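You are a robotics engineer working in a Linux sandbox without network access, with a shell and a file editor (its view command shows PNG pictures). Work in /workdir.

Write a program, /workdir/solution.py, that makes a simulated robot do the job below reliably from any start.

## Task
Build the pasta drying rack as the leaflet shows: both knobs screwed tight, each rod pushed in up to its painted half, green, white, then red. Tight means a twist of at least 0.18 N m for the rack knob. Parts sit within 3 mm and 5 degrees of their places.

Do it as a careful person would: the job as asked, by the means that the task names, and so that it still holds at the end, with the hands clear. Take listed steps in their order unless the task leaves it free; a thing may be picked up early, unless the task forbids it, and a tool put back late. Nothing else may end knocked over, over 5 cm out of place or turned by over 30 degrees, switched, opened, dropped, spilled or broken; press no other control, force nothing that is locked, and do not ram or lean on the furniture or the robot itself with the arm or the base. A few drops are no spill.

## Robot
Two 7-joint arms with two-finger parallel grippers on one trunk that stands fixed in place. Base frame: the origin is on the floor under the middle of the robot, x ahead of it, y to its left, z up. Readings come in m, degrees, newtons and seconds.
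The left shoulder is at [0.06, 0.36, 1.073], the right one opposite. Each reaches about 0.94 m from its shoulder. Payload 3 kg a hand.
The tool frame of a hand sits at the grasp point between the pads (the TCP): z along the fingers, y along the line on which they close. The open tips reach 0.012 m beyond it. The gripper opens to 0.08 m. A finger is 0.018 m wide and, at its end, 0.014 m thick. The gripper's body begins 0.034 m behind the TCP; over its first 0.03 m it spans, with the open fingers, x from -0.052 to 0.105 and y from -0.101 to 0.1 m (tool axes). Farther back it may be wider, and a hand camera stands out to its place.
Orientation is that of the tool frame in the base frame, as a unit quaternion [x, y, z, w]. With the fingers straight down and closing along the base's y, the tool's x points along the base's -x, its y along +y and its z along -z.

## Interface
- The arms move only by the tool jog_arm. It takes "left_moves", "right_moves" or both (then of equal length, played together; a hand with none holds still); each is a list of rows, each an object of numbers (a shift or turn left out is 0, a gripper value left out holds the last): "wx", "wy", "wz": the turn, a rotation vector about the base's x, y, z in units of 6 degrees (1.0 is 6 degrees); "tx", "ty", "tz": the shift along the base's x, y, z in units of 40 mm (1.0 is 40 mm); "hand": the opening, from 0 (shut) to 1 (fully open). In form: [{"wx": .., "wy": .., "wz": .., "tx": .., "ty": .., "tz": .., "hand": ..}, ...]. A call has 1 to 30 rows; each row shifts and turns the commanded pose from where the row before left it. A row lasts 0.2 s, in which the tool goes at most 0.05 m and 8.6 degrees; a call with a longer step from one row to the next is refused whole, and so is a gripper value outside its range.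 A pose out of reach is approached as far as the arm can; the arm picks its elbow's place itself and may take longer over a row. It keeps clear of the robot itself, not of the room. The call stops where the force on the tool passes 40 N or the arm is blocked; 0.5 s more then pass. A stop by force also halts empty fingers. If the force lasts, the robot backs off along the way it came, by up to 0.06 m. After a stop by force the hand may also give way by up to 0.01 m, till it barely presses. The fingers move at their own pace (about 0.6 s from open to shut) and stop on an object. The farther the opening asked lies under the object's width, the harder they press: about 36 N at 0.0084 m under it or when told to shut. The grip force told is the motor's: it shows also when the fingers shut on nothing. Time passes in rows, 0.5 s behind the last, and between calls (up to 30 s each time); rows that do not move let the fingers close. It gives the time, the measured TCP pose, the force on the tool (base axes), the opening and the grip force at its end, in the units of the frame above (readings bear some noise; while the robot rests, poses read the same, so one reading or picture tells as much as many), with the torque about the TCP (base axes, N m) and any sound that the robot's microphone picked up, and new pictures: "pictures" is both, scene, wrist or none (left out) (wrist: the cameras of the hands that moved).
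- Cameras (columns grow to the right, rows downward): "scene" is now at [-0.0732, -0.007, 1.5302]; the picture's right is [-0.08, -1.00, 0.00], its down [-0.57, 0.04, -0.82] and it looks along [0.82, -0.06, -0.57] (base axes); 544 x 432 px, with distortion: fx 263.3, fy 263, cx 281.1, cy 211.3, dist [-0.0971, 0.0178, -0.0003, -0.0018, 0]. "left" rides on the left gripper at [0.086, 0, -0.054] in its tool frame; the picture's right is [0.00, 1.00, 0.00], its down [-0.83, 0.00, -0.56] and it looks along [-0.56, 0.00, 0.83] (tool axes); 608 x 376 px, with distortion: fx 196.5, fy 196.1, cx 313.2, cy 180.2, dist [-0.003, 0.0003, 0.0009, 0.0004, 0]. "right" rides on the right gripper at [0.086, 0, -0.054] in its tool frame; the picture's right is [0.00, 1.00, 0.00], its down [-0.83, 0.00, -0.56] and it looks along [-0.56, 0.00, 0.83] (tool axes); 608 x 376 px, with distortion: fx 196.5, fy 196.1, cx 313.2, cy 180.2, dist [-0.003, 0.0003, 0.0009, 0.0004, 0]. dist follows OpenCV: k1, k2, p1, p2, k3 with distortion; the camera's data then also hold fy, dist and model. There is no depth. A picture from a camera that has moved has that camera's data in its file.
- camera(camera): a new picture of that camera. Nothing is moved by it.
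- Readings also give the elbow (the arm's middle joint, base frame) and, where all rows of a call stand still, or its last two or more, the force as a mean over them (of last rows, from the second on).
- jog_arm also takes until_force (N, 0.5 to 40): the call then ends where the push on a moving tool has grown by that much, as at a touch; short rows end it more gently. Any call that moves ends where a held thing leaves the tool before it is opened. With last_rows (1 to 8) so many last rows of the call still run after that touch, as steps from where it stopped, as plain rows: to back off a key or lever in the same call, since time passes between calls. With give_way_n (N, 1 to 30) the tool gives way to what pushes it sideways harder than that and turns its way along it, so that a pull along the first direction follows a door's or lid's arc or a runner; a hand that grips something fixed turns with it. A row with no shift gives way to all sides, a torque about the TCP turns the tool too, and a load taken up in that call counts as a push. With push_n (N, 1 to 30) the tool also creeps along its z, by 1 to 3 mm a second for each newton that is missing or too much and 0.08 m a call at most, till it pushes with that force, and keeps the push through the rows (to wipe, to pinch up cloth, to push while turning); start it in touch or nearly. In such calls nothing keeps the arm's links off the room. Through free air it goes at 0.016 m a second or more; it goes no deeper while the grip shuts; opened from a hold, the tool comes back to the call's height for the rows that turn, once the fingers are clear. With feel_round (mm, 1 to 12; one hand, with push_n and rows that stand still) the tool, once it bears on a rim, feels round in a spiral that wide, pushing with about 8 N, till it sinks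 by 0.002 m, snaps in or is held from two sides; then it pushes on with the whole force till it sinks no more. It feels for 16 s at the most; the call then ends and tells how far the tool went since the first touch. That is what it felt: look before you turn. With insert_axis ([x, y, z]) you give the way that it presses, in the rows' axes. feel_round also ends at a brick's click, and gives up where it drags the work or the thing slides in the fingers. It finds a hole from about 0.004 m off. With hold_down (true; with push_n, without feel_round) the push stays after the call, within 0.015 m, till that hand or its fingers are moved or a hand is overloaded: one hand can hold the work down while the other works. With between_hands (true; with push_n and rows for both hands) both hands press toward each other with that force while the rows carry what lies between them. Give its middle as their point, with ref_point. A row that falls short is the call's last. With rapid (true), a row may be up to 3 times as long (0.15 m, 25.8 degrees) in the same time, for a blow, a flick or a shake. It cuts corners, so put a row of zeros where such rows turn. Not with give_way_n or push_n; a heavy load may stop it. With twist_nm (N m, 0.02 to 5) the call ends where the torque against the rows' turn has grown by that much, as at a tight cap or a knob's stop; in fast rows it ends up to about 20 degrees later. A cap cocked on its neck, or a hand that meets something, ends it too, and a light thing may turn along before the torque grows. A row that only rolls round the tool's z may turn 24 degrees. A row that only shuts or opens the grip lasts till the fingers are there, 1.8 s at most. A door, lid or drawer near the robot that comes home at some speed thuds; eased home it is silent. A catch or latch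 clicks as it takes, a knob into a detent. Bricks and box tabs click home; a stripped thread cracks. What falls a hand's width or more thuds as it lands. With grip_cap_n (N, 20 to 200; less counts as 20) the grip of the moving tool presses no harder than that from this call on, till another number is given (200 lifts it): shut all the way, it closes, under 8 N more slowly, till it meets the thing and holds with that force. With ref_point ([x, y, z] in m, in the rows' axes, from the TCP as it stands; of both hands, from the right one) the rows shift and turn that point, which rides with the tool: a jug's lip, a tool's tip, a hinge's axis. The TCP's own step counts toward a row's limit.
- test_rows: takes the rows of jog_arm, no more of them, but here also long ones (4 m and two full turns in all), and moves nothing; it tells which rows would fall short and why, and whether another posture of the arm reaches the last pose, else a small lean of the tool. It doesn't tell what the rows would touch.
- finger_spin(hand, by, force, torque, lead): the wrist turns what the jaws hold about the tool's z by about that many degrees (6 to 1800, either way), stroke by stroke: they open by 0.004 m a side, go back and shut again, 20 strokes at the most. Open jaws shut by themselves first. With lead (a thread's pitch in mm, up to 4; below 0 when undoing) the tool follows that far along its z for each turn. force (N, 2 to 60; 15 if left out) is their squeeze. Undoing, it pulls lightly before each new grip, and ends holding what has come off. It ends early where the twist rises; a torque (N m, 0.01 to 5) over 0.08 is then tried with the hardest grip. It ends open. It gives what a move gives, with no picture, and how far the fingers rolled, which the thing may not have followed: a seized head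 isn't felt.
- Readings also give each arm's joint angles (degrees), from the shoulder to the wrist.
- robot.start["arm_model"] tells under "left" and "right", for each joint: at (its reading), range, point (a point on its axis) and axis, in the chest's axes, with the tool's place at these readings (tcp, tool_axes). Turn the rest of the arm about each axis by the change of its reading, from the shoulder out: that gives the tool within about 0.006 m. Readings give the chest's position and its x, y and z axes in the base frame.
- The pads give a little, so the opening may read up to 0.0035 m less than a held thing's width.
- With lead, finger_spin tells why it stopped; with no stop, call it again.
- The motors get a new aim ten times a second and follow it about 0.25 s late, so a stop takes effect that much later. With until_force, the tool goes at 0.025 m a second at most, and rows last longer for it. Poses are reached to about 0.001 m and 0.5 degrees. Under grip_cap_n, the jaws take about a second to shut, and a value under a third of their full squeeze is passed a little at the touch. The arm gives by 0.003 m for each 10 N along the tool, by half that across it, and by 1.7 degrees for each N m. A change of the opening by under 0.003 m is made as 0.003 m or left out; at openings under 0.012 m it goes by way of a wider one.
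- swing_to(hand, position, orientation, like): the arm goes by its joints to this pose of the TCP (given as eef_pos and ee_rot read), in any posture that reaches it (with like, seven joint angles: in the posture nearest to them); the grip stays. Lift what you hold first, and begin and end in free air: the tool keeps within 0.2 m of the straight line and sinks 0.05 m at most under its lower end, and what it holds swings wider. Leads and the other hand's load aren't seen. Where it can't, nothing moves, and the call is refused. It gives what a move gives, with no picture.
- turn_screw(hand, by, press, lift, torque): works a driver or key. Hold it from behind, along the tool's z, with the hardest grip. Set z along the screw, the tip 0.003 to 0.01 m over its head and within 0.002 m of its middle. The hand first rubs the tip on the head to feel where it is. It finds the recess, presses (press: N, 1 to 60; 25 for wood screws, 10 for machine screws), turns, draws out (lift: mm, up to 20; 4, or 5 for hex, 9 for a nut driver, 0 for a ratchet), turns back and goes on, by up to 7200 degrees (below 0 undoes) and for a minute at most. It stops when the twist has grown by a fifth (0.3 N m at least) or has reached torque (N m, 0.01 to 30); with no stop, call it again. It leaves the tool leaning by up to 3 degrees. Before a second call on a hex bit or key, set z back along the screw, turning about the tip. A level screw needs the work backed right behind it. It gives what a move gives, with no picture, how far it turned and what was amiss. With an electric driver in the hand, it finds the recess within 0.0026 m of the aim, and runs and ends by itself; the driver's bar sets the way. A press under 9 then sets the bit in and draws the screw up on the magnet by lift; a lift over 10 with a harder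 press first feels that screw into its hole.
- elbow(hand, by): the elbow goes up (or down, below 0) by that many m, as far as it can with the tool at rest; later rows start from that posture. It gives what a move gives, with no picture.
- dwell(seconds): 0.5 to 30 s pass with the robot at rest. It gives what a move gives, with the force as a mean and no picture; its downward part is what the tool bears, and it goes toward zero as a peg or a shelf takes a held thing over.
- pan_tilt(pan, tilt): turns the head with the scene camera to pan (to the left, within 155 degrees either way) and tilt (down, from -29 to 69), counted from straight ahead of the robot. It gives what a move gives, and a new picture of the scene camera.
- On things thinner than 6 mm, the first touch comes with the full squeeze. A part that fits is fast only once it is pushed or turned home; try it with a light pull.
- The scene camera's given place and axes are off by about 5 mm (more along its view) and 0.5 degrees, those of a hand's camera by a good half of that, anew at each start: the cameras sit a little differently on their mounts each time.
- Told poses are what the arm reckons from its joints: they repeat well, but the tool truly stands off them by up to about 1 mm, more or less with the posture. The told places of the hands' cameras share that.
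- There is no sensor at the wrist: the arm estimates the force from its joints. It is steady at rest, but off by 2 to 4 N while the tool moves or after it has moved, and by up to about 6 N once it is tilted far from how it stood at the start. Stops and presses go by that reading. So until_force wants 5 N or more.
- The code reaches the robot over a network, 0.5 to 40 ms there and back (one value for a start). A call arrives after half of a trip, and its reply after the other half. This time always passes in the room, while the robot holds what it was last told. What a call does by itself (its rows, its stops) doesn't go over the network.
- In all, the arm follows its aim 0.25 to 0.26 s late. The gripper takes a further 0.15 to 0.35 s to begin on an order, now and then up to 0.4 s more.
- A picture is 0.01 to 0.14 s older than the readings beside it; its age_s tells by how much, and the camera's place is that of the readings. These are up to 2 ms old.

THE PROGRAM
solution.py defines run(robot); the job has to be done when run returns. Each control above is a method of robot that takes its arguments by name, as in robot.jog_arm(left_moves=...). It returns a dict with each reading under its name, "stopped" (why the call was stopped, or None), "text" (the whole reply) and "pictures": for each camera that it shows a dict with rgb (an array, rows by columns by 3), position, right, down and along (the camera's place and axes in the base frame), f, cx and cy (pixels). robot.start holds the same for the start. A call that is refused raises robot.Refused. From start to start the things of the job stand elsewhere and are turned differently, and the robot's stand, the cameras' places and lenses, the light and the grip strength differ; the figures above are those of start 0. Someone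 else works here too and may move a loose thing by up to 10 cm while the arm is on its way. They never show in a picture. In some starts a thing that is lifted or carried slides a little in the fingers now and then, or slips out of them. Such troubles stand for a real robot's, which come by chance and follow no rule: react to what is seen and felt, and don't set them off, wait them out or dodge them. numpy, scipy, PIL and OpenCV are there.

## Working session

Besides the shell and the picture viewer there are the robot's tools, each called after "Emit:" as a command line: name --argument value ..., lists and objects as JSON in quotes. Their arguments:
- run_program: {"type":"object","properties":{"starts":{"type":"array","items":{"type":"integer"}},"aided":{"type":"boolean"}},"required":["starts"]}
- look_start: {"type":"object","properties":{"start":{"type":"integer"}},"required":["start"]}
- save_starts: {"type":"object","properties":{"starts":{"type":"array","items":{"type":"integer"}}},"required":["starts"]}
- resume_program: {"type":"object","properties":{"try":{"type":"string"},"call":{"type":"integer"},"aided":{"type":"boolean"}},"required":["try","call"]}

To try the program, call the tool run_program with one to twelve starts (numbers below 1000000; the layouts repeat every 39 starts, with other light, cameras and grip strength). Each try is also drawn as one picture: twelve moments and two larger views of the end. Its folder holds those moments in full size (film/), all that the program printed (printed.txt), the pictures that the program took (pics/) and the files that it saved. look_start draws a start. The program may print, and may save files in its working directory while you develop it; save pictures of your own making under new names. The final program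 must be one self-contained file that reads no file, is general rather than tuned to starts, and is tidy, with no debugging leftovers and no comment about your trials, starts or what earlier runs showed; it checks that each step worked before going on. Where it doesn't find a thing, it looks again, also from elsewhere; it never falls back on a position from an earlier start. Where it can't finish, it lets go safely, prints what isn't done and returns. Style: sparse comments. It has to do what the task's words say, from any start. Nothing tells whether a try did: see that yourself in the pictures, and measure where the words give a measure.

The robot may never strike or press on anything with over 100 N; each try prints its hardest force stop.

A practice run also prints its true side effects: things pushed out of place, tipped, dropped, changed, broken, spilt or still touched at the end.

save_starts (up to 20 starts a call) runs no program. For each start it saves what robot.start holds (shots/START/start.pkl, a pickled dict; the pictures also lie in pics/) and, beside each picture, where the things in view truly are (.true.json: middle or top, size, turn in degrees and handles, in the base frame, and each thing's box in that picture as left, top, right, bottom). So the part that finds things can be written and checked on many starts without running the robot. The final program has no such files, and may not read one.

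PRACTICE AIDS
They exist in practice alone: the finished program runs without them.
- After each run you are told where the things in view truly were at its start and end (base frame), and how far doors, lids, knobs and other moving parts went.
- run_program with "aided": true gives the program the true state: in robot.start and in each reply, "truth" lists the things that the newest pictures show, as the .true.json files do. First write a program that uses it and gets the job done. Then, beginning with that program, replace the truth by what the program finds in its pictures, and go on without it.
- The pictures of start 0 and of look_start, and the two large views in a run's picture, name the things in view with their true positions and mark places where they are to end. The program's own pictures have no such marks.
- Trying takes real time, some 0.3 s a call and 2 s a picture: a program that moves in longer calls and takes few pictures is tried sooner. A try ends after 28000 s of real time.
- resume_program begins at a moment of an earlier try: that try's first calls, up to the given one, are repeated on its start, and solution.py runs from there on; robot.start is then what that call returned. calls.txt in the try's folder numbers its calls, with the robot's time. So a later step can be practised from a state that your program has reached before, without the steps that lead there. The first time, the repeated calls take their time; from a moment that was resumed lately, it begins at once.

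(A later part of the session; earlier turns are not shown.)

```bash
cd /workdir && cat src/c_vision.py src/d_arm.py
```

```text
# ---------------------------------------------------------------- vision

# Typical log(R/B), log(R/G) and log(G) of each colour against the table top, and their spreads.
TINTS = np.array([[0.6, 0.225, -0.4], [0.58, 0.3, -1.1], [0.0, -0.35, -0.5], [0.1, 0.04, 0.0],
                  [0.88, 0.78, -0.9], [0.1, 0.05, -1.5], [0, 0, 0]], np.float32)
SPREADS = np.array([[0.16, 0.08, 0.6], [0.2, 0.1, 0.45], [0.2, 0.15, 0.7], [0.16, 0.1, 0.45],
                    [0.28, 0.2, 0.7], [0.5, 0.25, 0.5], [9, 9, 9]], np.float32)
OUTLINE, CREASE, HOLE = range(3)


class View:
    """An undistorted picture, its camera's pose, and where the grippers were."""

    def __init__(self, picture, pose, hands, grey):
        self.pose, self.hands = pose, hands
        self.lens = np.array([[picture['f'], 0, picture['cx']],
                              [0, picture.get('fy', picture['f']), picture['cy']], [0, 0, 1]])
        self.image = cv2.undistort(np.asarray(picture['rgb'], np.float32), self.lens,
                                   np.array(picture.get('dist', np.zeros(5)), float))
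        spots = np.mgrid[0.58:0.98:0.008, -0.4:0.62:0.008, TABLE:TABLE + 1].reshape(3, -1).T
        pixels, inside = self.project(spots)
        seen = self.read(pixels[None])[0][inside]
        seen = seen[(np.abs(np.log((seen[:, 0] + 4) / (seen[:, 2] + 4))) < 0.25) & (seen[:, 1] > 70)]
        self.grey = np.median(seen, 0) if len(seen) > 150 else grey

    def project(self, points):
        local = apply(inverse(self.pose), points) @ self.lens.T
        pixels = local[..., :2] / np.maximum(local[..., 2:], 1e-3)
        inside = ((pixels > 4) & (pixels < np.array(self.image.shape[1::-1]) - 5)).all(-1)
        return pixels, inside & (local[..., 2] > 0.02)

    def rays(self, pixels):
        return np.c_[pixels, np.ones(len(pixels))] @ inverse(self.lens).T @ self.pose[:3, :3].T

    def read(self, pixels):
        return cv2.remap(self.image, pixels.astype(np.float32), None, cv2.INTER_LINEAR,
                         borderMode=cv2.BORDER_REPLICATE)

    def likeness(self, rgb, colour):
        r, g, b = np.moveaxis(np.log((rgb + 4) / (self.grey + 4)), -1, 0)
        far = (((np.stack([r - b, r - g, g], -1) - TINTS[colour]) / SPREADS[colour]) ** 2).sum(-1)
        return 1 / (1 + (far / 4.5) ** 2)


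class Edges:
    """Points along a thing's visible edges, each with the edge strength found across it."""

    def __init__(self, view, thing, scene, span):
        self.view, self.thing, self.span = view, thing, span
        self._sample()
        self._keep_visible(scene + view.hands)
        self.score = self._measure() if len(self.points) else np.zeros((0, 4 * span + 1), np.float32)

    def _sample(self):
        view, pose = self.view, self.thing.pose
        eye = apply(inverse(pose), place(view.pose))
        solids = self.thing.solids
        a, b, n1, n2, out = np.vstack([s.edges for s in solids]).transpose(1, 0, 2)
        hole = np.concatenate([np.arange(len(s.edges)) >= s.first_hole for s in solids])
        colour = np.concatenate([np.full(len(s.edges), s.colour) for s in solids])
        f1, f2 = ((unit(eye - a) * n).sum(1) for n in (n1, n2))
        kind = np.select([hole & (f1 > 0.4), f1 * f2 < 0, (np.minimum(f1, f2) > 0.12) & ((n1 * n2).sum(1) < 0.75)],
                         [HOLE, OUTLINE, CREASE], -1)
        length = norm(b - a)
        count = np.where((kind >= 0) & (colour != OTHER), np.ceil(length / 0.001), 0).astype(int)
        edge = np.repeat(np.arange(len(a)), count)
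        along = (np.arange(len(edge)) - (np.cumsum(count) - count)[edge] + 0.5) / count[edge]
        points = apply(pose, a[edge] + along[:, None] * (b - a)[edge])
        step = ((b - a) / np.maximum(count, 1)[:, None])[edge] @ pose[:3, :3].T
        pixels, inside = view.project(points)
        gone = np.cumsum(inside * norm(view.project(points + step)[0] - pixels) / np.where(hole[edge], 2, 4))
        keep = np.flatnonzero(np.diff(np.floor(gone), prepend=0) > 0)
        self.edge, self.points, self.pixels = edge[keep], points[keep], pixels[keep]
        self.kind, self.inner = kind[self.edge], colour[self.edge]
        sight = self.points - place(view.pose)
        across = np.cross(step[keep], sight)
        across *= np.sign((across * (out[self.edge] @ pose[:3, :3].T)).sum(1))[:, None]
        normals = across @ view.pose[:3, :2] / np.diag(view.lens)[:2]
        self.normals = unit(normals)
        self.gain = across / (norm(normals) * (sight @ view.pose[:3, 2]) + 1e-18)[:, None]

    def _keep_visible(self, scene):
        scene = [self.thing] + [t for t in scene if t is not self.thing]
        (owner, colour), (beyond, self.outer) = (
            first_hit(scene, place(self.view.pose), self.view.rays(self.pixels + side * self.normals))
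            for side in (-1.5, 2))
        keep = (owner == 0) & (colour == self.inner) & ((self.kind == OUTLINE) | (beyond == 0))
        keep &= ~np.isin(beyond, [i for i, t in enumerate(scene) if i and t in self.view.hands])
        for name in 'edge points pixels kind inner outer normals gain'.split():
            setattr(self, name, getattr(self, name)[keep])
        self.clear = (self.kind == HOLE) | (self.inner != self.outer)
        self.weight = np.where(self.clear, 1, 0.4) / np.sqrt(1 + np.bincount(self.edge)[self.edge] / 12)

    def _measure(self):
        offsets = np.arange(-2 * self.span - 5, 2 * self.span + 6) / 2
        line = self.pixels[:, None] + offsets[:, None] * self.normals[:, None]
        beside = (self.normals[:, ::-1] * [-1, 1])[:, None] * np.where(self.kind == HOLE, 0.5, 1.3)[:, None, None]
        rgb = sum(self.view.read(line + k * beside) for k in (-1, 0, 1)) / 3
        inner, outer = rgb[:, 1:-9], rgb[:, 9:-1]
        slope = norm(rgb[:, 2:-2][:, 4:] + rgb[:, 2:-2][:, 3:-1] - rgb[:, 2:-2][:, 1:-3] - rgb[:, 2:-2][:, :-4])
        left, middle, right = slope[:, :-2], slope[:, 1:-1], slope[:, 2:]
        self.found = offsets[5:-5] + np.clip((right - left) / (4 * (2 * middle - left - right) + 1e-6), -0.25, 0.25)
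        own, other, kind = self.inner[:, None], self.outer[:, None], self.kind[:, None]
        like = self.view.likeness
        brighter = np.tanh(6 * np.log((inner[..., 1] + 4) / (outer[..., 1] + 4)))
        fitting = np.select(
            [kind == HOLE, other == OTHER, (own == WOOD) & (other == DARK), (own == DARK) & (other == WOOD)],
            [like(outer, own) * np.maximum(-brighter, 0), like(inner, own) * (1 - 0.75 * like(outer, own)),
             like(inner, own) * like(outer, other) * (0.6 + 0.4 * brighter),
             like(inner, own) * like(outer, other) * (0.6 - 0.4 * brighter)],
            like(inner, own) * like(outer, other))
        strength = np.tanh((middle / (0.22 * (rgb[:, 5:-5].mean(-1) + 30))) ** 2)
        return (strength * fitting * (middle >= left) * (middle > right)).astype(np.float32)

    def support(self):
        """For each of the thing's axes: the plain edge points that the picture bears out, and all."""
        borne = self.score[:, 2 * self.span - 3:2 * self.span + 4].max(1, initial=0) > 0.2
        share = unit(self.gain @ self.thing.pose[:3, :3]) ** 2 * self.clear[:, None]
        return np.array([borne @ share, share.sum(0)])


class Freedom:
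    """Lets things or views move as one in a frame, or each alike in its own; spreads in mm and degrees."""

    def __init__(self, members, spreads, frame=None):
        self.members, self.frame = members, frame
        self.spreads = np.array(spreads, float) * np.repeat([1e-3, np.pi / 180], 3)
        self.used = np.zeros(6)

    def slopes(self, edges):
        slopes = np.zeros((len(edges.points), 6))
        for member, sign in ((edges.thing, 1), (edges.view, -1)):
            if member in self.members:
                frame = member.pose if self.frame is None else self.frame
                lever = np.cross(edges.points - place(frame), edges.gain)
                slopes += sign * np.c_[edges.gain @ frame[:3, :3], lever @ frame[:3, :3]]
        return slopes * self.spreads

    def shift(self, step):
        self.used += step
        step = step * self.spreads
        change = move(step[:3]) @ turn(np.degrees(step[3:]))
        for member in self.members:
            frame = member.pose if self.frame is None else self.frame
            member.pose = frame @ change @ inverse(frame) @ member.pose


def fit(views, things, scene, freedoms, span=16, pads=False):
    """Moves the freedoms until the things' edges lie on the pictures'. Gives the share that does."""
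    random = np.random.default_rng(0)
    for reach in (span, span // 2, 3, 3):
        edges = [Edges(view, thing, scene, reach) for view in views for thing in things + view.hands[:pads]]
        score, weight = np.vstack([e.score for e in edges]), np.concatenate([e.weight for e in edges])
        if len(score) < 8:
            return 0.0
        found = np.vstack([e.found for e in edges if len(e.points)])
        slopes = np.vstack([np.hstack([f.slopes(e) for f in freedoms]) for e in edges])
        used = np.concatenate([f.used for f in freedoms])
        step = np.zeros(len(used))
        if reach > 3:
            step = _search(score * weight[:, None], slopes, used, random)
        for window in (1.6, 1.1, 0.8, 0.7):
            near = score * np.exp(-0.5 * ((found - (slopes @ step)[:, None]) / window) ** 2)
            rows, best = np.arange(len(near)), near.argmax(1)
            pull = slopes.T * near[rows, best] * weight / 0.5 ** 2
            step = np.linalg.solve(pull @ slopes + np.eye(len(step)), pull @ found[rows, best] - used)
        for freedom, part in zip(freedoms, step.reshape(-1, 6)):
            freedom.shift(part)
    borne, seen = sum(e.support() for e in edges)
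    return min(borne.sum() / max(seen.sum(), 12), ((borne + 2) / (seen + 2)).min() + 0.15)


def _search(score, slopes, used, random):
    """Tries many steps of each freedom in turn, ever finer, for the most edge strength."""
    step = np.zeros(len(used))
    centre = score.shape[1] // 2
    for scale, blur in ((1.2, 4), (0.5, 3), (0.2, 2), (0.08, 1.5)):
        kernel = np.exp(-0.5 * (np.arange(-8, 9) / blur) ** 2).astype(np.float32)
        soft = np.minimum(cv2.filter2D(score.astype(np.float32), -1, kernel[None], borderType=cv2.BORDER_CONSTANT),
                          1.2 * score.max(1, keepdims=True))
        for first in range(0, len(used), 6):
            block = slice(first, first + 6)
            rows = np.flatnonzero(slopes[:, block].any(1))
            if not len(rows) or norm(slopes[rows, block]).max() < 1:
                continue
            thin = len(rows) // 300 + 1
            rows = rows[::thin]
            tries = np.vstack([np.zeros(6), scale * random.normal(size=(600, 6)) * slopes[:, block].any(0)])
            index = np.rint(2 * (slopes[rows] @ step + tries @ slopes[rows, block].T)).astype(int) + centre
            gain = thin * (soft[rows, np.clip(index, 0, 2 * centre)] * (np.abs(index - centre) <= centre)).sum(1)
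            step[block] += tries[np.argmax(gain - 0.5 * norm(used[block] + step[block] + tries) ** 2)]
    return step


def search(views, solids, rest, around, reach, headings, scene=()):
    """Where a thing lying in the pose `rest` best matches the pictures' colours, near a place."""
    inner, outer, colours = [], [], []
    for solid in solids:
        corners = apply(rest, solid.edges[:, :2].reshape(-1, 3))
        low, high = corners.min(0), corners.max(0)
        if solid.colour == OTHER or any(solid is not s and s.radius > 3 * solid.radius for s in solids):
            continue
        half, middle = (high - low)[:2] / 2, (high + low)[:2] / 2
        angle = np.linspace(0, 2 * np.pi, 24, endpoint=False)
        rim = np.c_[np.cos(angle), np.sin(angle)]
        rim /= np.abs(rim).max(1, keepdims=True)
        height = np.full(len(rim), high[2] - min(0.007, (high[2] - low[2]) / 4))
        inner.append(np.c_[middle + rim * np.maximum(half - 0.008, half / 3), height])
        outer.append(np.c_[middle + rim * (half + 0.008), height])
        colours += [solid.colour] * len(rim)
    inner, outer, colours = np.vstack(inner), np.vstack(outer), np.array(colours)
    cell, level = 0.003, inner[:, 2].mean()
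    size, border = int(reach / cell), int(np.abs(outer[:, :2]).max() * 1.5 / cell) + 2
    ticks = np.arange(-size - border, size + border + 1) * cell
    grid = np.stack(np.meshgrid(around[0] + ticks, around[1] + ticks, [level], indexing='ij'), -1)[:, :, 0]
    maps = {colour: np.zeros(grid.shape[:2], np.float32) for colour in set(colours)}
    weight = np.full(grid.shape[:2], 1e-3, np.float32)
    for view in views:
        pixels, inside = view.project(grid)
        rays = grid[inside] - place(view.pose)
        inside[inside] = first_hit(view.hands + list(scene), place(view.pose), rays)[0] < 0
        weight += inside
        for colour in maps:
            maps[colour] += inside * view.likeness(view.read(pixels), colour)
    results = []
    for angle in headings:
        total = 0
        for points, sign in ((inner, 1), (outer, -0.7)):
            cells = np.rint(apply(turn(Z, angle), points)[:, :2] / cell).astype(int) + border
            for (i, j), colour in zip(cells, colours):
                window = np.s_[i:i + 2 * size + 1, j:j + 2 * size + 1]
                total = total + sign * maps[colour][window] / weight[window]
        i, j = np.unravel_index(total.argmax(), total.shape)
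        spot = np.array([around[0] + (i - size) * cell, around[1] + (j - size) * cell, 0])
        results.append((total[i, j] / len(inner), move(spot) @ turn(Z, angle) @ rest))
    return sorted(results, key=lambda r: -r[0])



# ---------------------------------------------------------------- arms

class Failed(Exception):
    """A step did not work out and may be tried again."""


def tool_pose(position, yaw=0, lean=0, side=0):
    """Fingers down, then leaning their tips forward and to the left, then turned about the vertical."""
    return move(position) @ turn(Z, yaw) @ turn(X, side) @ turn(Y, 180 - lean)


class Arm:
    def __init__(self, job, name, side):
        self.job, self.name, self.side = job, name, side
        self.shoulder = np.array([0.06, 0.36 * side, 1.073])
        self.rest = tool_pose((0.48, 0.5 * side, 1.1))
        self.aim = self.pose
        self.sag = np.zeros(6)
        self.held = self.grip = None
        self.grey = np.array([140, 143, 150], np.float32)
        picture = job.state['pictures'][name]
        camera = move(picture['position'])
        camera[:3, :3] = np.array([picture['right'], picture['down'], picture['along']]).T
        self.mount = inverse(self.pose) @ camera

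    @property
    def pose(self):
        pose = move(self.job.state[self.name + '_eef_pos'])
        pose[:3, :3] = Rotation.from_quat(self.job.state[self.name + '_ee_rot']).as_matrix()
        return pose

    @property
    def opening(self):
        return self.job.state[self.name + '_opening']

    def spare(self, *poses):
        """How much reach is left at the farthest of these poses."""
        def left_over(pose):
            wrist = apply(pose, -0.207 * Z) - self.shoulder
            along = wrist @ pose[:3, 2]
            return 0.716 - np.hypot(along, norm(wrist - along * pose[:3, 2]) - 0.088)
        return min(map(left_over, poses))

    def choose(self, holds, poses):
        """The first hold on a part that reaches all its poses with ease, else the one that reaches best."""
        return max(holds, key=lambda hold: min(0.012, self.spare(*(pose @ hold for pose in poses))))

    def within_reach(self, pose):
        way = unit((self.shoulder - place(pose)) * [1, 1, 0])
        return move(1.3 * max(0.015 - self.spare(pose), 0) * way) @ pose

    def bearing(self, point):
        return np.degrees(np.arctan2(*(point - self.shoulder)[1::-1]))

    def exact(self, pose):
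        """The aim that ends at this pose, given how the arm last stood off its aim."""
        return move(place(pose) - self.sag[:3]) @ turn(-self.sag[3:]) @ move(-place(pose)) @ pose

    def rows(self, poses, step=0.048, spin=8.4):
        rows = []
        for pose in poses:
            shift, rotation = place(pose) - place(self.aim), rotation_between(self.aim, pose)
            count = int(np.ceil(max(norm(shift) / step, norm(rotation) / spin, 1)))
            values = np.r_[shift / 0.04, rotation / 6] / count
            rows += [dict(zip(('tx', 'ty', 'tz', 'wx', 'wy', 'wz'), values.tolist())) for _ in range(count)]
            self.aim = pose
        return rows

    def call(self, name, **arguments):
        try:
            reply = self.job.state = getattr(self.job.robot, name)(**arguments)
        except self.job.robot.Refused as refusal:
            self.aim = self.pose
            raise Failed(f'the {self.name} arm refused: {refusal}')
        if self.held:
            self.held.pose = self.pose @ self.grip
            if 'left the tool' in reply['text'] or self.opening < 0.003:
                self.held, self.aim = None, self.pose
                raise Failed('a part slipped out of the fingers')
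        return reply

    def jog(self, rows, **options):
        """Plays rows. False if they ended at the touch or twist that was asked for."""
        for first in range(0, len(rows), 30):
            reply = self.call('jog_arm', **{self.name + '_moves': rows[first:first + 30]}, **options)
            short = 'out of reach' in reply['text']
            if reply['stopped'] or short:
                self.aim = self.pose
                if short or 'asked' not in reply['text']:
                    raise Failed(f"the {self.name} arm {'fell short' if short else 'was stopped'}")
                return False
        return True

    def go(self, *poses, step=0.048, spin=8.4, opening=None, **options):
        rows = self.rows(poses, step, spin)
        if opening is not None:
            rows[0]['hand'] = opening / 0.08
        return self.jog(rows, **options)

    def bring(self, *poses, **options):
        """Moves the held part through poses of its own."""
        return self.go(*(self.exact(pose @ inverse(self.grip)) for pose in poses), **options)

    def slide(self, shift, **options):
        return self.go(move(shift) @ self.aim, **options)

    def press(self, shift, force, step=0.004):
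        """Goes straight on until it touches. True if it did."""
        start = self.aim
        if self.slide(shift, step=step, until_force=force):
            return False
        self.aim = move(unit(shift) * ((place(self.pose) - place(start)) @ unit(shift))) @ start
        return True

    def fingers(self, opening):
        self.jog([{'hand': opening / 0.08}])

    def release(self, opening):
        """Opens, and draws the fingers back along themselves."""
        self.held = None
        self.jog([{'hand': opening / 0.08}] + self.rows([self.aim @ move(-0.04 * Z)], 0.02))

    def park(self):
        """Goes up and back to its resting place."""
        x, y, z = place(self.aim)
        if norm(place(self.aim) - place(self.rest)) > 0.01:
            self.go(move(max(min(0.6 - x, 0), -0.08), 0, max(1.08 - z, 0)) @ self.aim, self.rest)

    def withdraw(self):
        """Backs out of whatever it was at, parks, and takes up its plain posture."""
        if not self.held:
            self.fingers(min(self.opening + 0.008, 0.08))
            way = -0.04 * self.aim[:3, 2]
        elif self.held.solids in ROD.values():
            way = -0.13 * self.held.pose[:3, 0] * (self.aim[0, 3] > 0.6)
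        else:
            way = 0.07 * Z
        for motion in (lambda: self.slide(way, step=0.02), self.park):
            with contextlib.suppress(Failed):
                motion()
        angles = self.job.state[self.name + '_joint angles']
        if max(abs(angles[2]), abs(angles[4])) > 45 and norm(place(self.pose) - place(self.rest)) < 0.15:
            self.call('swing_to', hand=self.name, position=place(self.rest).tolist(), like=[0, -20, 0, 135, 0, 60, 0],
                      orientation=Rotation.from_matrix(self.rest[:3, :3]).as_quat().tolist())
            self.aim = self.pose

    def look(self):
        """Lets the arm come to rest, notes how it stands off its aim, and takes a picture."""
        self.call('dwell', seconds=0.5)
        off = np.r_[place(self.pose) - place(self.aim), rotation_between(self.aim, self.pose)]
        limit = np.repeat([0.002, 0.6], 3)
        self.sag = np.clip(off, -limit, limit)
        picture = self.job.robot.camera(camera=self.name)['pictures'][self.name]
        arms = sorted(self.job.arms, key=lambda arm: arm is not self)
        hands = [Thing(gripper(arm.opening), arm.pose) for arm in arms]
        view = View(picture, self.pose @ self.mount, hands, self.grey)
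        self.grey = view.grey
        return view
```

```bash
cd /workdir && cat -n src/e_job.py | sed -n 1,300p
```

```text
     1	
     2	
     3	# ---------------------------------------------------------------- the job
     4	
     5	SEEN, FAINT = 0.5, 0.35
     6	ROD_ORDER = [GREEN] * 2 + [WHITE] * 3 + [RED] * 2
     7	NUDGES = [np.array([x, y, 0]) * 0.003 for x, y in ((0, 0), (0, 0), (1, 0), (-1, 0), (0, 1), (0, -1))]
     8	THREAD_PITCH, THREAD_LENGTH, KNOB_GRIP = 0.00125, 0.0075, 0.018
     9	RAIL_HOLD = tool_pose((0, HOLE_PITCH / 2, 0.009), 90, -35)
    10	ROLLS = (0, 20, 40, 55)
    11	
    12	
    13	def carry_along(group, pose):
    14	    change = pose @ inverse(group[0].pose)
    15	    for thing in group:
    16	        thing.pose = change @ thing.pose
    17	
    18	
    19	class Job:
    20	    def __init__(self, robot):
    21	        self.robot, self.state = robot, robot.start
    22	        self.arms = self.left, self.right = Arm(self, 'left', 1), Arm(self, 'right', -1)
    23	        self.base = Thing(BASE, move(0, 0, TABLE))
    24	        self.boards = [Thing(solids, move(0, 0, TABLE)) for solids in (POST_BOARD, ROD_BOARD, RAIL_BOARD)]
    25	        self.posts = [Thing(POST, move(*at, TABLE + HOLDER_TOP - TENON)) for at in HOLDERS]
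    26	        self.knobs = [Thing(KNOB, move(*at, TABLE + PEDESTAL_TOP)) for at in PEDESTALS]
    27	        self.rail = Thing(RAIL, move(0, 0, TABLE + RAIL_REST))
    28	        self.rods = [Thing(ROD[OTHER], move(0, y, TABLE + ROD_REST)) for y in CRADLES]
    29	        self.scene = [self.base, *self.boards, self.rail, *self.posts, *self.knobs, *self.rods]
    30	        # A group is a thing on the table and the parts that it carries.
    31	        self.rack = [self.base]
    32	        self.groups = [self.rack, [self.boards[0], *self.posts, *self.knobs], [self.boards[1], *self.rods],
    33	                       [self.boards[2], self.rail]]
    34	        self.last_overview = None, None
    35	
    36	    def other(self, arm):
    37	        return self.right if arm is self.left else self.left
    38	
    39	    def regroup(self, part, group=None):
    40	        for other in self.groups:
    41	            if part in other:
    42	                other.remove(part)
    43	        if group is not None:
    44	            group.append(part)
    45	
    46	    def socket(self, side):
    47	        return self.base.pose @ move(0, side * SOCKET_Y, SOCKET_FLOOR)
    48	
    49	    def rail_seat(self):
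    50	        return self.base.pose @ move(0, 0, SOCKET_FLOOR + POST_TOP + RAIL_HALF[2])
    51	
    52	    def knob_seat(self, side):
    53	        return self.rail_seat() @ move(0, side * SOCKET_Y, RAIL_HALF[2])
    54	
    55	    def rod_seat(self, hole):
    56	        return self.rail_seat() @ move(0, (3 - hole) * HOLE_PITCH, 0)
    57	
    58	    # ---- finding things
    59	
    60	    def align(self, views, group, spreads, span=16, need=SEEN):
    61	        """Fits a group as one piece. Keeps the result only if the pictures bear it out."""
    62	        before = group[0].pose
    63	        if fit(views, group, self.scene, [Freedom(group, spreads, before)], span) > need:
    64	            return True
    65	        carry_along(group, before)
    66	        return False
    67	
    68	    def find(self, views, group, around, reach):
    69	        """Searches the table for a group that stands on its first member."""
    70	        lead = group[0]
    71	        before = lead.pose
    72	        in_the_way = [self.base] if lead.solids is RAIL_BOARD else []
    73	        for _, pose in search(views, lead.solids, move(0, 0, TABLE), around, reach, range(-30, 31, 3), in_the_way)[:3]:
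    74	            carry_along(group, pose)
    75	            if self.align(views, group, (8, 12, 0, 0, 0, 1.5), 20):
    76	                return True
    77	        carry_along(group, before)
    78	        return False
    79	
    80	    def survey(self):
    81	        """Finds the kit, and from several sides of it how the hand cameras sit on their mounts."""
    82	        left, right = self.arms
    83	        right.go(tool_pose((0.56, -0.25, 1.1), 10), opening=0.08)
    84	        left.go(tool_pose((0.6, 0.2, 1.1)), opening=0.08)
    85	        shots = {arm: [arm.look()] for arm in self.arms}
    86	        for views in shots.values():
    87	            fit(views, [], [], [Freedom(views, (2.5, 2.5, 5, 0, 0, 0))], 12, pads=True)
    88	        self.keep_mounts(shots)
    89	        missing = self.groups
    90	        for y in (None, 0.35, 0.05):
    91	            if y is not None:
    92	                left.go(tool_pose((0.58, y, 1.16)))
    93	                shots[left].append(left.look())
    94	            missing = [g for g in missing if not self.find(shots[left] + shots[right], g, (0.78, 0.1), 0.5)]
    95	            if not missing:
    96	                break
    97	        else:
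    98	            raise Failed('the kit was not found')
    99	        for arm, at, yaw, lean in ((left, (-0.16, 0.12, 0.3), -50, 12), (right, (-0.2, -0.26, 0.27), 50, 15),
   100	                                   (right, (-0.24, -0.36, 0.24), -10, 10), (left, (-0.17, 0.03, 0.26), 45, 10)):
   101	            arm.go(arm.within_reach(tool_pose(place(self.base.pose) + at, yaw, lean)))
   102	            shots[arm].append(arm.look())
   103	        views = shots[left] + shots[right]
   104	        self.read_rods(shots[right])
   105	        freedoms = ([Freedom(own, (1.5, 1.5, 2, 0.25, 0.25, 0.25)) for own in shots.values()]
   106	                    + [Freedom(group, (3, 3, 0, 0, 0, 0.5), group[0].pose) for group in self.groups]
   107	                    + [Freedom([self.rail], (1, 2, 0, 0, 0, 0.3))]
   108	                    + [Freedom([view], (0.3, 0.3, 0.3, 0.05, 0.05, 0.05)) for view in views])
   109	        if fit(views, [t for t in self.scene if t not in self.knobs], self.scene, freedoms, 8, pads=True) < SEEN:
   110	            raise Failed('the pictures of the kit do not agree')
   111	        for own in freedoms[-len(views):]:
   112	            own.shift(-own.used)
   113	        self.keep_mounts(shots)
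   114	        right.park()
   115	
   116	    @staticmethod
   117	    def keep_mounts(shots):
   118	        for arm, views in shots.items():
   119	            arm.mount = inverse(views[0].hands[0].pose) @ views[0].pose
   120	
   121	    def read_rods(self, views):
   122	        """Tells the rods by the colour of their painted halves, and sorts them by their holes."""
   123	        def colour_of(rod):
   124	            paint = apply(rod.pose, np.outer(np.linspace(-0.1, -0.03, 8), X))
   125	            votes = dict.fromkeys(ROD_ORDER, 0)
   126	            for view in views:
   127	                pixels, inside = view.project(paint)
   128	                inside &= first_hit(view.hands, place(view.pose), paint - place(view.pose))[0] < 0
   129	                for colour in votes:
   130	                    votes[colour] += view.likeness(view.read(pixels[None])[0][inside], colour).sum()
   131	            return max(votes, key=votes.get)
   132	        self.align(views, self.groups[2], (4, 4, 0, 0, 0, 1))
   133	        colours = {rod: colour_of(rod) for rod in self.rods}
   134	        self.rods.sort(key=lambda rod: (ROD_ORDER.index(colours[rod]), -rod.pose[1, 3]))
   135	        if [colours[rod] for rod in self.rods] != ROD_ORDER:
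   136	            raise Failed('the colours of the rods are not clear')
   137	        for rod in self.rods:
   138	            rod.solids = ROD[colours[rod]]
   139	
   140	    def overview(self):
   141	        """Looks at the rack and the parts on its left from above."""
   142	        if self.last_overview[0] is not self.state:
   143	            self.right.park()
   144	            self.left.go(self.left.within_reach(tool_pose(place(self.base.pose) + (-0.19, 0.12, 0.32), 0, 24)))
   145	            views = [self.left.look()]
   146	            self.last_overview = self.state, views
   147	            self.see_rack(views)
   148	        return self.last_overview[1]
   149	
   150	    def see_rack(self, views):
   151	        if not (self.align(views, self.rack, (3, 3, 0, 0, 0, 0.5)) or self.align(views, self.rack, (12, 12, 0, 0, 0, 4), 28)
   152	                or self.find(views, self.rack, place(self.base.pose), 0.14)):
   153	            raise Failed('the rack is not to be seen')
   154	
   155	    def locate(self, views, part):
   156	        """Makes sure of where a part lies before going for it."""
   157	        for group in self.groups:
   158	            if part in group and (self.align(views, group, (4, 4, 0, 0, 0, 1.5))
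   159	                                  or self.find(views, group, place(group[0].pose), 0.14)):
   160	                return
   161	        part.pose = part.pose if part.home is None else part.home
   162	        if not self.align(views, [part], (6, 6, 0, 0, 0, 3), 24):
   163	            raise Failed('a part is not to be seen')
   164	
   165	    # ---- handling parts
   166	
   167	    def pick(self, arm, part, hold, opening, width, spreads, above, need=SEEN):
   168	        """Comes down on a part, looking once more just before, and grips it."""
   169	        for _ in range(3):
   170	            before = part.pose
   171	            arm.go(part.pose @ move(above) @ hold, opening=opening)
   172	            if not self.align([arm.look()], [part], spreads, 24, need):
   173	                raise Failed('a part is not where it was')
   174	            if part.distance(before) < 0.005:
   175	                break
   176	        arm.go(arm.exact(part.pose @ move(above / 2) @ hold), arm.exact(part.pose @ hold), step=0.0125)
   177	        arm.fingers(0)
   178	        if abs(arm.opening - width) > 0.003:
   179	            raise Failed('the grip missed')
   180	        off = inverse(part.pose @ hold) @ arm.pose
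   181	        arm.grip = inverse(hold @ move(off[0, 3], 0, off[2, 3]) @ turn(Y, rotation_between(np.eye(4), off)[1]))
   182	        arm.held, part.home = part, part.pose
   183	        self.regroup(part)
   184	
   185	    def see_grip(self, arm, views):
   186	        """Measures how the part has slid and turned between the pads, by a little or by a lot."""
   187	        part, start, tries = arm.held, arm.held.pose, []
   188	        for slide, tilt, span in ((3, 1, 12), (6, 4, 24), (14, 8, 44)):
   189	            part.pose = start
   190	            share = fit(views, [part], self.scene, [Freedom([part], (slide, 0.3, slide, 0.1, tilt, 0.1), arm.pose)], span)
   191	            tries.append((share - 0.002 * span, part.pose))
   192	            if share > 0.92:
   193	                break
   194	        share, part.pose = max(tries, key=lambda tried: tried[0])
   195	        if share < FAINT:
   196	            raise Failed('the held part cannot be made out')
   197	        arm.grip = inverse(arm.pose) @ part.pose
   198	
   199	    def gauge(self, arm):
   200	        """Measures the held part against the rack, from the holding hand and from the other one."""
   201	        views, part = [arm.look(), self.other(arm).look()], arm.held
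   202	        self.see_rack(views)
   203	        self.see_grip(arm, views)
   204	        fit(views, self.rack + [part], self.scene,
   205	            [Freedom(self.rack, (1, 1, 0, 0, 0, 0.3), self.base.pose), Freedom([part], (1.5, 0.3, 1.5, 0.1, 0.7, 0.1), arm.pose),
   206	             Freedom(views[1:], (1.5, 1.5, 1.5, 0.15, 0.15, 0.15))], 8)
   207	        arm.grip = inverse(arm.pose) @ part.pose
   208	
   209	    def line_up(self, arm, where):
   210	        """Holds the part at a place by the rack, and corrects until it is seen to be there."""
   211	        for _ in range(3):
   212	            arm.bring(where())
   213	            self.gauge(arm)
   214	            if arm.held.distance(where()) < 0.005:
   215	                return
   216	
   217	    def put_down(self, arm, seat, rim, stand_off):
   218	        """Lowers the held part into its seat, trying about it if it lands on the rim."""
   219	        part = arm.held
   220	        for nudge in NUDGES:
   221	            self.line_up(arm, lambda: move(stand_off) @ seat())
   222	            arm.bring(move(0, 0, stand_off[2]) @ seat(), move(nudge + (rim + 0.01) * Z) @ seat(), step=0.012)
   223	            start = arm.aim
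   224	            for force in (6, 9):
   225	                arm.press((seat()[2, 3] - part.pose[2, 3] - 0.005) * Z, force)
   226	                left_over = part.pose[2, 3] - seat()[2, 3]
   227	                if left_over < 0.003:
   228	                    return
   229	                if left_over > rim - 0.006:
   230	                    break
   231	            arm.go(start, step=0.015)
   232	        raise Failed('a part does not go in')
   233	
   234	    def confirm(self, views, part, seat, spreads):
   235	        """Checks that a part sits at its place, and from then on counts it to the rack."""
   236	        part.pose = seat
   237	        if not self.align(views, [part], spreads) or part.distance(seat) > 0.004:
   238	            raise Failed('a part does not sit at its place')
   239	        part.pose = seat
   240	        self.regroup(part, self.rack)
   241	
   242	    def lay_back(self, arm):
   243	        """Sets the held part down where it was taken from."""
   244	        home = arm.held.home
   245	        self.other(arm).park()
   246	        arm.go(arm.within_reach(move(-0.1, 0, 0.2) @ home @ inverse(arm.grip)))
   247	        arm.bring(raised(home, 0.05))
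   248	        arm.press(-0.053 * Z, 6)
   249	        arm.release(min(arm.opening + 0.009, 0.08))
   250	
   251	    # ---- base, posts and rail
   252	
   253	    def draw_base_near(self):
   254	        """Draws the base by its collar toward the robot until the rail can be set on it."""
   255	        arm = self.left
   256	        lacking = lambda: 0.004 - arm.spare(raised(self.rail_seat(), 0.046) @ RAIL_HOLD)
   257	        hold = tool_pose((0, SOCKET_Y, COLLAR_TOP + 0.001), -180, -15)
   258	        if lacking() < 0.003:
   259	            return
   260	        way = [tool_pose(place(self.base.pose) + at, yaw, lean)
   261	               for at, yaw, lean in (((-0.2, 0.06, 0.32), -60, 0), ((-0.14, 0.06, 0.3), -180, -15))]
   262	        arm.go(*way, opening=0.056)
   263	        for _ in range(3):
   264	            arm.go(self.base.pose @ move(-0.02, -0.02, 0.1) @ hold)
   265	            self.see_rack([arm.look()])
   266	            if lacking() < 0.003:
   267	                break
   268	            arm.go(*(arm.exact(raised(self.base.pose @ hold, z)) for z in (0.03, 0)), step=0.02)
   269	            arm.fingers(0)
   270	            if abs(arm.opening - 0.039) > 0.004:
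   271	                raise Failed('the grip missed the collar')
   272	            self.base.pose = move(place(self.base.pose) - 1.05 * lacking() * X)
   273	            arm.go(arm.exact(self.base.pose @ hold), step=0.004, spin=1)
   274	            arm.fingers(0.056)
   275	            arm.slide(0.03 * Z)
   276	        arm.go(*way[::-1])
   277	        if lacking() > 0.004:
   278	            raise Failed('the base stays out of reach')
   279	
   280	    def set_post(self, post, side):
   281	        arm, eye = self.arms
   282	        seat = lambda: self.socket(side)
   283	        if not arm.held:
   284	            self.locate(self.overview(), post)
   285	            holds = [tool_pose((0, 0, POST_TOP + 0.017), yaw, lean) for yaw, lean in ((-15, 15), (-20, 22), (-30, 29), (-38, 36))]
   286	            hold = arm.choose(holds, [post.pose, raised(post.pose, 0.075), seat(), raised(seat(), 0.06)])
   287	            arm.go(move(-0.06, 0, 0.08) @ post.pose @ hold, opening=0.04)
   288	            self.pick(arm, post, hold, 0.04, 0.0073, (4, 4, 0, 0, 0, 0.2), 0.05 * Z)
   289	            arm.slide(0.075 * Z, step=0.015)
   290	            self.see_grip(arm, [arm.look()])
   291	            arm.bring(move(-0.03, -0.07, seat()[2, 3] + 0.075 - post.pose[2, 3]) @ level(post.pose))
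   292	        stand_off = np.array([-0.004 * max(np.degrees(np.arccos(-arm.grip[2, 2])) - 15, 0), 0, 0.06])
   293	        arm.bring(move(stand_off + 0.015 * Z) @ seat())
   294	        eye.go(eye.within_reach(seat() @ tool_pose((-0.13, -0.18, 0.24), 55, 30)))
   295	        self.put_down(arm, seat, TENON, stand_off)
   296	        arm.release(0.04)
   297	        arm.slide(0.03 * Z - 0.03 * X)
   298	        self.confirm(self.overview(), post, seat(), (1, 1, 8, 0.3, 0.3, 1))
   299	
   300	    def set_rail(self):
```

```bash
cd /workdir && cat -n src/e_job.py | sed -n 300,530p; cat src/x_run.py; cat devlog.py
```

```text
   300	    def set_rail(self):
   301	        arm, eye, rail = self.left, self.right, self.rail
   302	        if not arm.held:
   303	            self.locate(self.overview(), rail)
   304	            arm.go(tool_pose(place(rail.pose) + 0.24 * Z - 0.03 * X, 45), rail.pose @ tool_pose(0.15 * Z, 90), opening=0.048)
   305	            self.pick(arm, rail, RAIL_HOLD, 0.048, 0.026, (3, 4, 0, 0, 0, 1), 0.08 * Z)
   306	            arm.slide(0.05 * Z, step=0.0125)
   307	            self.see_grip(arm, [arm.look()])
   308	        arm.bring(move(-0.14, 0, 0.065) @ self.rail_seat(), move(-0.03, 0, 0.06) @ self.rail_seat())
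   309	        eye.go(eye.within_reach(self.base.pose @ tool_pose((-0.15, -0.26, 0.32), 45, 40)))
   310	        self.put_down(arm, self.rail_seat, 0.034, 0.046 * Z)
   311	        arm.release(0.048)
   312	        arm.go(move(-0.015, 0, 0.03) @ arm.aim, self.rail_seat() @ tool_pose((-0.15, 0.11, 0.1), 45))
   313	        self.confirm(self.overview(), rail, self.rail_seat(), (1, 1, 8, 1.5, 0.3, 0.3))
   314	
   315	    # ---- knobs
   316	
   317	    def start_knob(self, knob, side):
   318	        """Sets a knob on its stud and gives it the first turn."""
   319	        arm = self.left
   320	        seat = lambda yaw=0: raised(self.knob_seat(side), THREAD_LENGTH) @ turn(Z, yaw)
   321	        ahead = arm.bearing(place(seat())) - heading(seat())
   322	        if not arm.held:
   323	            self.locate(self.overview(), knob)
   324	            holds = [tool_pose(KNOB_GRIP * Z, 0, lean) for lean in (0, 12, 22, 30, 36, 40)]
   325	            hold = arm.choose(holds, [raised(seat(ahead + yaw), 0.015) for yaw in (-20, 20)])
   326	            knob.pose = move(place(knob.pose)) @ turn(Z, -1.5 * np.degrees(np.arccos(-hold[2, 2])))
   327	            arm.go(move(-0.02, 0.02, 0.18) @ knob.pose @ hold, opening=0.056)
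   328	            self.pick(arm, knob, hold, 0.056, 0.031, (4, 4, 0, 0, 0, 0), 0.05 * Z)
   329	            arm.slide(0.04 * Z, step=0.01)
   330	            arm.slide(0.2 * Z)
   331	        arm.bring(move(-0.06, 0, 0.035) @ seat(ahead))
   332	        for _ in range(3):
   333	            arm.bring(raised(seat(ahead + 20), 0.015))
   334	            views = [arm.look()]
   335	            self.see_grip(arm, views)
   336	            self.see_rack(views)
   337	            if knob.distance(raised(seat(ahead + 20), 0.015)) < 0.004:
   338	                break
   339	        arm.bring(raised(seat(ahead + 20), 0.008), step=0.004)
   340	        arm.press(-0.013 * Z, 5, 0.002)
   341	        arm.go(*(swung(arm.aim, place(knob.pose), -yaw) for yaw in (20, 40)))
   342	        arm.release(0.048)
   343	        knob.pose = seat()
   344	        self.regroup(knob, self.rack)
   345	
   346	    def sweep(self, arm, side):
   347	        """The widest swing of a hand about a stud: its size, the lean and the yaw it begins at."""
   348	        centre = apply(self.knob_seat(side), (KNOB_GRIP + THREAD_LENGTH) * Z)
   349	        sweeps = [(0, 0, 0)]
   350	        for lean in (0, 15, 25, 35, 45):
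   351	            yaws = [yaw for yaw in arm.bearing(centre) + arm.side * np.arange(-80 if lean else -170, 81, 2)
   352	                    if arm.spare(tool_pose(centre, yaw, lean)) > 0.007
   353	                    and (lean <= 25 or side * (yaw - heading(self.base.pose)) < 55)]
   354	            if yaws:
   355	                sweeps.append((np.ptp(yaws), lean, max(yaws)))
   356	        return max(sweeps, key=lambda sweep: sweep[0] - sweep[1])
   357	
   358	    def knob_gap(self, arm, knob, side):
   359	        """Looks how far a knob stands above the rail."""
   360	        at = place(self.knob_seat(side))
   361	        arm.go(move(at) @ turn(Z, arm.bearing(at)) @ tool_pose((-0.07, 0, 0.075), 0, 25), opening=0.048)
   362	        views = [arm.look()]
   363	        self.regroup(knob)
   364	        self.see_rack(views)
   365	        knob.pose = raised(self.knob_seat(side), THREAD_LENGTH / 2)
   366	        if not self.align(views, [knob], (0.3, 0.3, 4, 0, 0, 0)):
   367	            raise Failed('a knob is not on its stud')
   368	        self.regroup(knob, self.rack)
   369	        return knob.pose[2, 3] - self.knob_seat(side)[2, 3]
   370	
   371	    def set_knob(self, knob, side):
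   372	        if knob not in self.rack:
   373	            self.start_knob(knob, side)
   374	        arm = max(self.arms, key=lambda arm: self.sweep(arm, side)[0] + 20 * arm.side)
   375	        self.other(arm).park()
   376	        gap = self.knob_gap(arm, knob, side)
   377	        size, lean, first = self.sweep(arm, side)
   378	        turned = stops = 0
   379	
   380	        def at(yaw):
   381	            height = max(gap - THREAD_PITCH * (turned // 360), 0)
   382	            return tool_pose(apply(self.knob_seat(side), (KNOB_GRIP + height) * Z) - arm.sag[:3], yaw, lean)
   383	
   384	        def stroke(size, spin, twist):
   385	            """Turns the knob, then opens and swings back. Gives how far it got."""
   386	            arm.fingers(0)
   387	            if abs(arm.opening - 0.031) > 0.003:
   388	                raise Failed('the grip missed the knob')
   389	            half, whole = (swung(arm.aim, place(arm.aim), -yaw) for yaw in (size / 2, size))
   390	            if not arm.jog(arm.rows([half, whole], spin=spin), twist_nm=twist):
   391	                size = size / 2 - rotation_between(half, arm.pose)[2]
   392	            back = arm.rows([move(place(at(0)) - place(arm.aim)) @ arm.aim, at(first - size / 2), at(first)], spin=20)
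   393	            arm.jog([{'hand': 0.6}] + back, rapid=True)
   394	            return size
   395	        arm.go(at(first - size / 2) @ move(-0.04 * Z), at(first - size / 2), at(first), step=0.02)
   396	        while stops < 2 and turned < 360 * (gap + 0.002) / THREAD_PITCH:
   397	            got = stroke(size, 8.4, 0.3)
   398	            turned += got
   399	            stops = 0 if got == size else stops + 1 if got < 30 else 1
   400	        for _ in range(2):
   401	            stroke(16, 2, 0.45)
   402	        arm.go(at(first - size / 2), at(first - size / 2) @ move(-0.04 * Z))
   403	        if self.knob_gap(arm, knob, side) > 0.0015:
   404	            raise Failed('a knob is not down yet')
   405	        knob.pose = self.knob_seat(side)
   406	
   407	    # ---- rods
   408	
   409	    def plan_rod(self, rod, hole):
   410	        """The arm, its hold and its roll about the rod at the board that reach both board and hole best."""
   411	        def merit(plan):
   412	            arm, hold, before, after = plan
   413	            spare = arm.spare(level(rod.pose) @ turn(X, before) @ hold, self.rod_seat(hole) @ turn(X, after) @ hold)
   414	            return min(spare, 0.02) - 0.003 * (arm is self.left) + 0.05 * hold[0, 3] - 0.00005 * after + 0.001 * before
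   415	        rolls = [(self.right, 0, roll) for roll in ROLLS] + [(self.left, roll, 0) for roll in (0, -6)]
   416	        return max(((arm, tool_pose((PAINT_END - back, 0, 0.0035), 0, 20), before, after)
   417	                    for arm, before, after in rolls for back in (0.055, 0.07, 0.088)), key=merit)[:3]
   418	
   419	    def fetch_rod(self, rod, hole):
   420	        arm, hold, roll = self.plan_rod(rod, hole)
   421	        self.other(arm).park()
   422	        rod.pose = level(rod.pose if rod.home is None else rod.home) @ turn(X, roll)
   423	        x = self.base.pose[0, 3]
   424	        grip = rod.pose @ hold
   425	        arm.go(move(x - 0.22 - arm.aim[0, 3], 0, 1.04 - arm.aim[2, 3]) @ arm.aim,
   426	               move(x - 0.22 - grip[0, 3], 0, 0.16) @ grip, opening=0.023)
   427	        self.locate([arm.look()], rod)
   428	        self.pick(arm, rod, hold, 0.023, 0.014, (4, 3, 0, 0, 0, 1), 0.07 * Z, FAINT)
   429	        arm.slide(0.04 * Z, step=0.012)
   430	        self.see_grip(arm, [arm.look()])
   431	        arm.bring(move(min(x - 0.19 - rod.pose[0, 3], 0), 0, 0.11) @ rod.pose)
   432	        return arm
   433	
   434	    def enter_rod(self, arm, hole):
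   435	        """Brings the held rod to its hole and pushes it in."""
   436	        rod, eye = arm.held, self.other(arm)
   437	        rolled = lambda roll: self.rod_seat(hole) @ turn(X, roll)
   438	        roll = max(ROLLS, key=lambda roll: min(arm.spare(rolled(roll) @ inverse(arm.grip)), 0.02) - 0.00005 * roll)
   439	        seat = lambda back: rolled(roll) @ move(-back, 0, 0)
   440	        clear = ROD_HALF + RAIL_HALF[0] + 0.01
   441	        arm.bring(raised(seat(clear + 0.04), 0.045))
   442	        eye.go(eye.within_reach(self.rod_seat(hole) @ tool_pose((-0.11, 0.2 * eye.side, 0.17), -65 * eye.side, 30)))
   443	        for nudge in NUDGES:
   444	            self.line_up(arm, lambda: seat(clear + 0.005))
   445	            aside = move(self.base.pose[:3, :3] @ np.roll(nudge, 1))
   446	            arm.bring(aside @ seat(clear - 0.004), aside @ seat(clear - 0.023), step=0.005)
   447	            views, base, before = [arm.look()], self.base.pose, self.rod_seat(hole)
   448	            seen = self.align(views, self.rack, (5, 2, 0, 0.1, 2, 2), 24)
   449	            pushed = norm(place(self.rod_seat(hole)) - place(before))
   450	            carry_along(self.rack, base)
   451	            if seen and pushed < 0.004:
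   452	                self.gauge(arm)
   453	                tip = apply(inverse(self.rod_seat(hole)) @ rod.pose, ROD_HALF * X)
   454	                if tip[0] > -0.007 and norm(tip[1:]) < 0.005:
   455	                    break
   456	            arm.slide(-0.025 * rod.pose[:3, 0], step=0.01)
   457	        else:
   458	            raise Failed('a rod does not go in')
   459	        arm.bring(seat(0.012), step=0.015)
   460	        arm.bring(seat(-0.002), step=0.004)
   461	        arm.release(0.02)
   462	        self.regroup(rod, self.rack)
   463	
   464	    def rod_gap(self, arm, hole):
   465	        """Looks how far a rod's painted half stands off the rail."""
   466	        rod = self.rods[hole]
   467	        arm.go(arm.within_reach(self.rod_seat(hole) @ tool_pose((-0.135, 0, 0.085), 0, 20)))
   468	        views = [arm.look()]
   469	        self.regroup(rod)
   470	        self.see_rack(views)
   471	        rod.pose = self.rod_seat(hole) @ turn(Y, -2)
   472	        if not any(self.align(views, [rod], (spread, 0.3, 0.3, 0, 0.2, 0.5), span, FAINT) for spread, span in ((3, 12), (25, 40))):
   473	            raise Failed('a rod is not in its hole')
   474	        self.regroup(rod, self.rack)
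   475	        return -(inverse(self.rod_seat(hole)) @ rod.pose)[0, 3]
   476	
   477	    def set_rod(self, hole):
   478	        rod = self.rods[hole]
   479	        end = lambda back: self.rod_seat(hole) @ tool_pose((-ROD_HALF - 0.0125 - back, 0, 0), 0, 20)
   480	        arm = next((arm for arm in self.arms if arm.held), None)
   481	        if rod not in self.rack:
   482	            arm = arm or self.fetch_rod(rod, hole)
   483	            self.enter_rod(arm, hole)
   484	        arm = arm or max(self.arms, key=lambda arm: arm.spare(end(0)))
   485	        self.other(arm).park()
   486	        gap = self.rod_gap(arm, hole)
   487	        if gap > 0.0018:
   488	            arm = arm if arm.spare(end(0)) > 0.005 else self.left
   489	            self.other(arm).park()
   490	            arm.go(raised(end(gap + 0.02), 0.08), end(gap + 0.02), opening=0)
   491	            arm.go(arm.exact(end(-0.002)), step=0.005)
   492	            arm.slide(-0.03 * X)
   493	            if self.rod_gap(arm, hole) > 0.0028:
   494	                raise Failed('a rod stands off the rail')
   495	
   496	    # ---- the whole
   497	
   498	    def attempt(self, step, *arguments):
   499	        for again in range(4):
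   500	            try:
   501	                for arm in self.arms if again else ():
   502	                    arm.withdraw()
   503	                step(*arguments)
   504	                return True
   505	            except Failed as trouble:
   506	                print('Trouble:', trouble)
   507	        return False
   508	
   509	    def build(self):
   510	        steps = [('finding the kit', self.survey), ('drawing the base near', self.draw_base_near),
   511	                 ('right post', self.set_post, self.posts[0], -1), ('left post', self.set_post, self.posts[1], 1),
   512	                 ('rail', self.set_rail),
   513	                 ('right knob', self.set_knob, self.knobs[1], -1), ('left knob', self.set_knob, self.knobs[0], 1)]
   514	        steps += [(f'rod {hole + 1}', self.set_rod, hole) for hole in range(7)]
   515	        while steps and self.attempt(*steps[0][1:]):
   516	            steps.pop(0)
   517	        for arm in self.arms:
   518	            with contextlib.suppress(Failed):
   519	                if steps:
   520	                    arm.withdraw()
   521	                if arm.held:
   522	                    self.lay_back(arm)
   523	                arm.park()
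   524	        print('Not done: ' + ', '.join(step[0] for step in steps) if steps else 'The rack is built.')


def run(robot):
    Job(robot).build()

# ======================================================== development logging
import pickle, time, traceback, sys
def say(*a):
    with open('log.txt', 'a') as f: print(*a, file=f)
def fm(v, k=1): return '[' + ' '.join(('%.' + str(k) + 'f') % x for x in v) + ']'
class Spy:
    def __init__(s, robot): s.r = robot; s.start = robot.start; s.n = 0; s.last = robot.start; s.truth = {}; s.Refused = robot.Refused; s.job = None
    def where(s):
        f = sys._getframe(2); out = []
        while f:
            if isinstance(f.f_locals.get('self'), Job) and f.f_code.co_name not in ('call', 'attempt', 'build'): out.append(f.f_code.co_name)
            f = f.f_back
        return '/'.join(out[::-1][-2:])
    def __getattr__(s, name):
        def f(**kw):
            L = getattr(s.r, name)(**kw); s.n += 1; tag = s.where()
            if name == 'camera':
                h = kw['camera']; p = dict(L['pictures'][h]); p.update(cam=h, tag=tag, n=s.n, truth=L.get('truth'))
                p['state'] = {k: v for k, v in s.last.items() if k not in ('pictures', 'arm_model', 'truth')}
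                p['png'] = cv2.imencode('.png', p.pop('rgb'))[1]
                j = s.job; p['mount'] = getattr(j, h).mount; p['scene'] = [(label(t), t.pose) for t in j.scene]
                pickle.dump(p, open('snap_%03d.pkl' % s.n, 'wb'))
                if L.get('truth'): s.truth = L['truth']
                say(s.n, 'look', h, tag)
                return L
            s.last = L
            if name == 'dwell': return L
            h = kw.get('hand') or ('left' if 'left_moves' in kw else 'right')
            known = ('t:', 'left_', 'right_', 'chest', 'head', 'left joints allow', 'right joints allow')
            extra = ' | '.join(l for l in L['text'].split('\n') if not l.startswith(known))
            aim = getattr(s.job, h).aim; R = np.eye(4); R[:3, :3] = Rotation.from_quat(L[h + '_ee_rot']).as_matrix(); p = np.array(L[h + '_eef_pos'])
            say(s.n, 't%.0f' % L['t'], h[0], tag, fm(p * 1000), 'e', fm((p - place(aim)) * 1000), fm(rotation_between(aim, R)), 'F', fm(L[h + '_contact_force'], 0),
                'Tz', L[h + '_wrist_torque'][2], 'o%.1f' % (L[h + '_opening'] * 1000), 'q', fm(L[h + '_joint angles'], 0), extra)
            return L
        return f
def label(t):
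    for k, v in dict(base=BASE, post=POST, rail=RAIL, knob=KNOB, green=ROD[GREEN], white=ROD[WHITE], red=ROD[RED], rod=ROD[OTHER], pboard=POST_BOARD, rboard=RAIL_BOARD, dboard=ROD_BOARD).items():
        if t.solids is v: return k
TRUE = dict(base='pasta rack base', post='rack post', rail='rack rail', knob='rack knob', green='green drying rod', white='white drying rod', red='red drying rod', rod='white drying rod', pboard='post board', rboard='rail board', dboard='rod board')
def error(t):
    k = label(t); T = [x for x in SPY.truth if x['name'] == TRUE[k]]
    c = apply(t.pose, Z * dict(post=0.1145, knob=0.0135).get(k, 0))
    if not T: return fm(c * 1000, 0) + ' %.1f' % heading(t.pose)
    x = min(T, key=lambda x: norm(np.array(x['centre']) - c)); d = (c - x['centre']) * 1000
    if k == 'base' or 'board' in k: d = d[:2]
    return 'err' + fm(d) + ('' if k == 'knob' else ' %.1f' % ((heading(t.pose) - x['yaw'] - 90 + 45) % 90 - 45)) + (' tilt%d' % x['tilt'] if x['tilt'] % 90 else '')
_fit = fit
def fit(views, things, scene, freedoms, *a, **kw):
    t0 = time.process_time(); before = [t.pose for t in things]; r = _fit(views, things, scene, freedoms, *a, **kw)
    say('      fit %.1fs' % (time.process_time() - t0), '%.2f' % r, '; '.join('%s d%.1f %s' % (label(t), t.distance(b) * 1000, error(t)) for t, b in list(zip(things, before)) if t is things[0] or any(t is a.held for a in SPY.job.arms) or len(views) > 3 and 'board' in label(t)))
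    return r
_init = Job.__init__
def _spy_init(self, robot): robot.job = self; _init(self, robot)
Job.__init__ = _spy_init
_failed = Failed.__init__
def _say_failed(self, *a): say('FAILED', *a); _failed(self, *a)
Failed.__init__ = _say_failed
_run = run
def run(robot):
    global SPY
    SPY = Spy(robot)
    try: _run(SPY)
    except Exception as e:
        say(traceback.format_exc()); print('CRASH', repr(e)[:100], 'at call', SPY.n)
    for a in (SPY.job.left, SPY.job.right): say('mount', a.name, fm(place(a.mount) * 1000))
```

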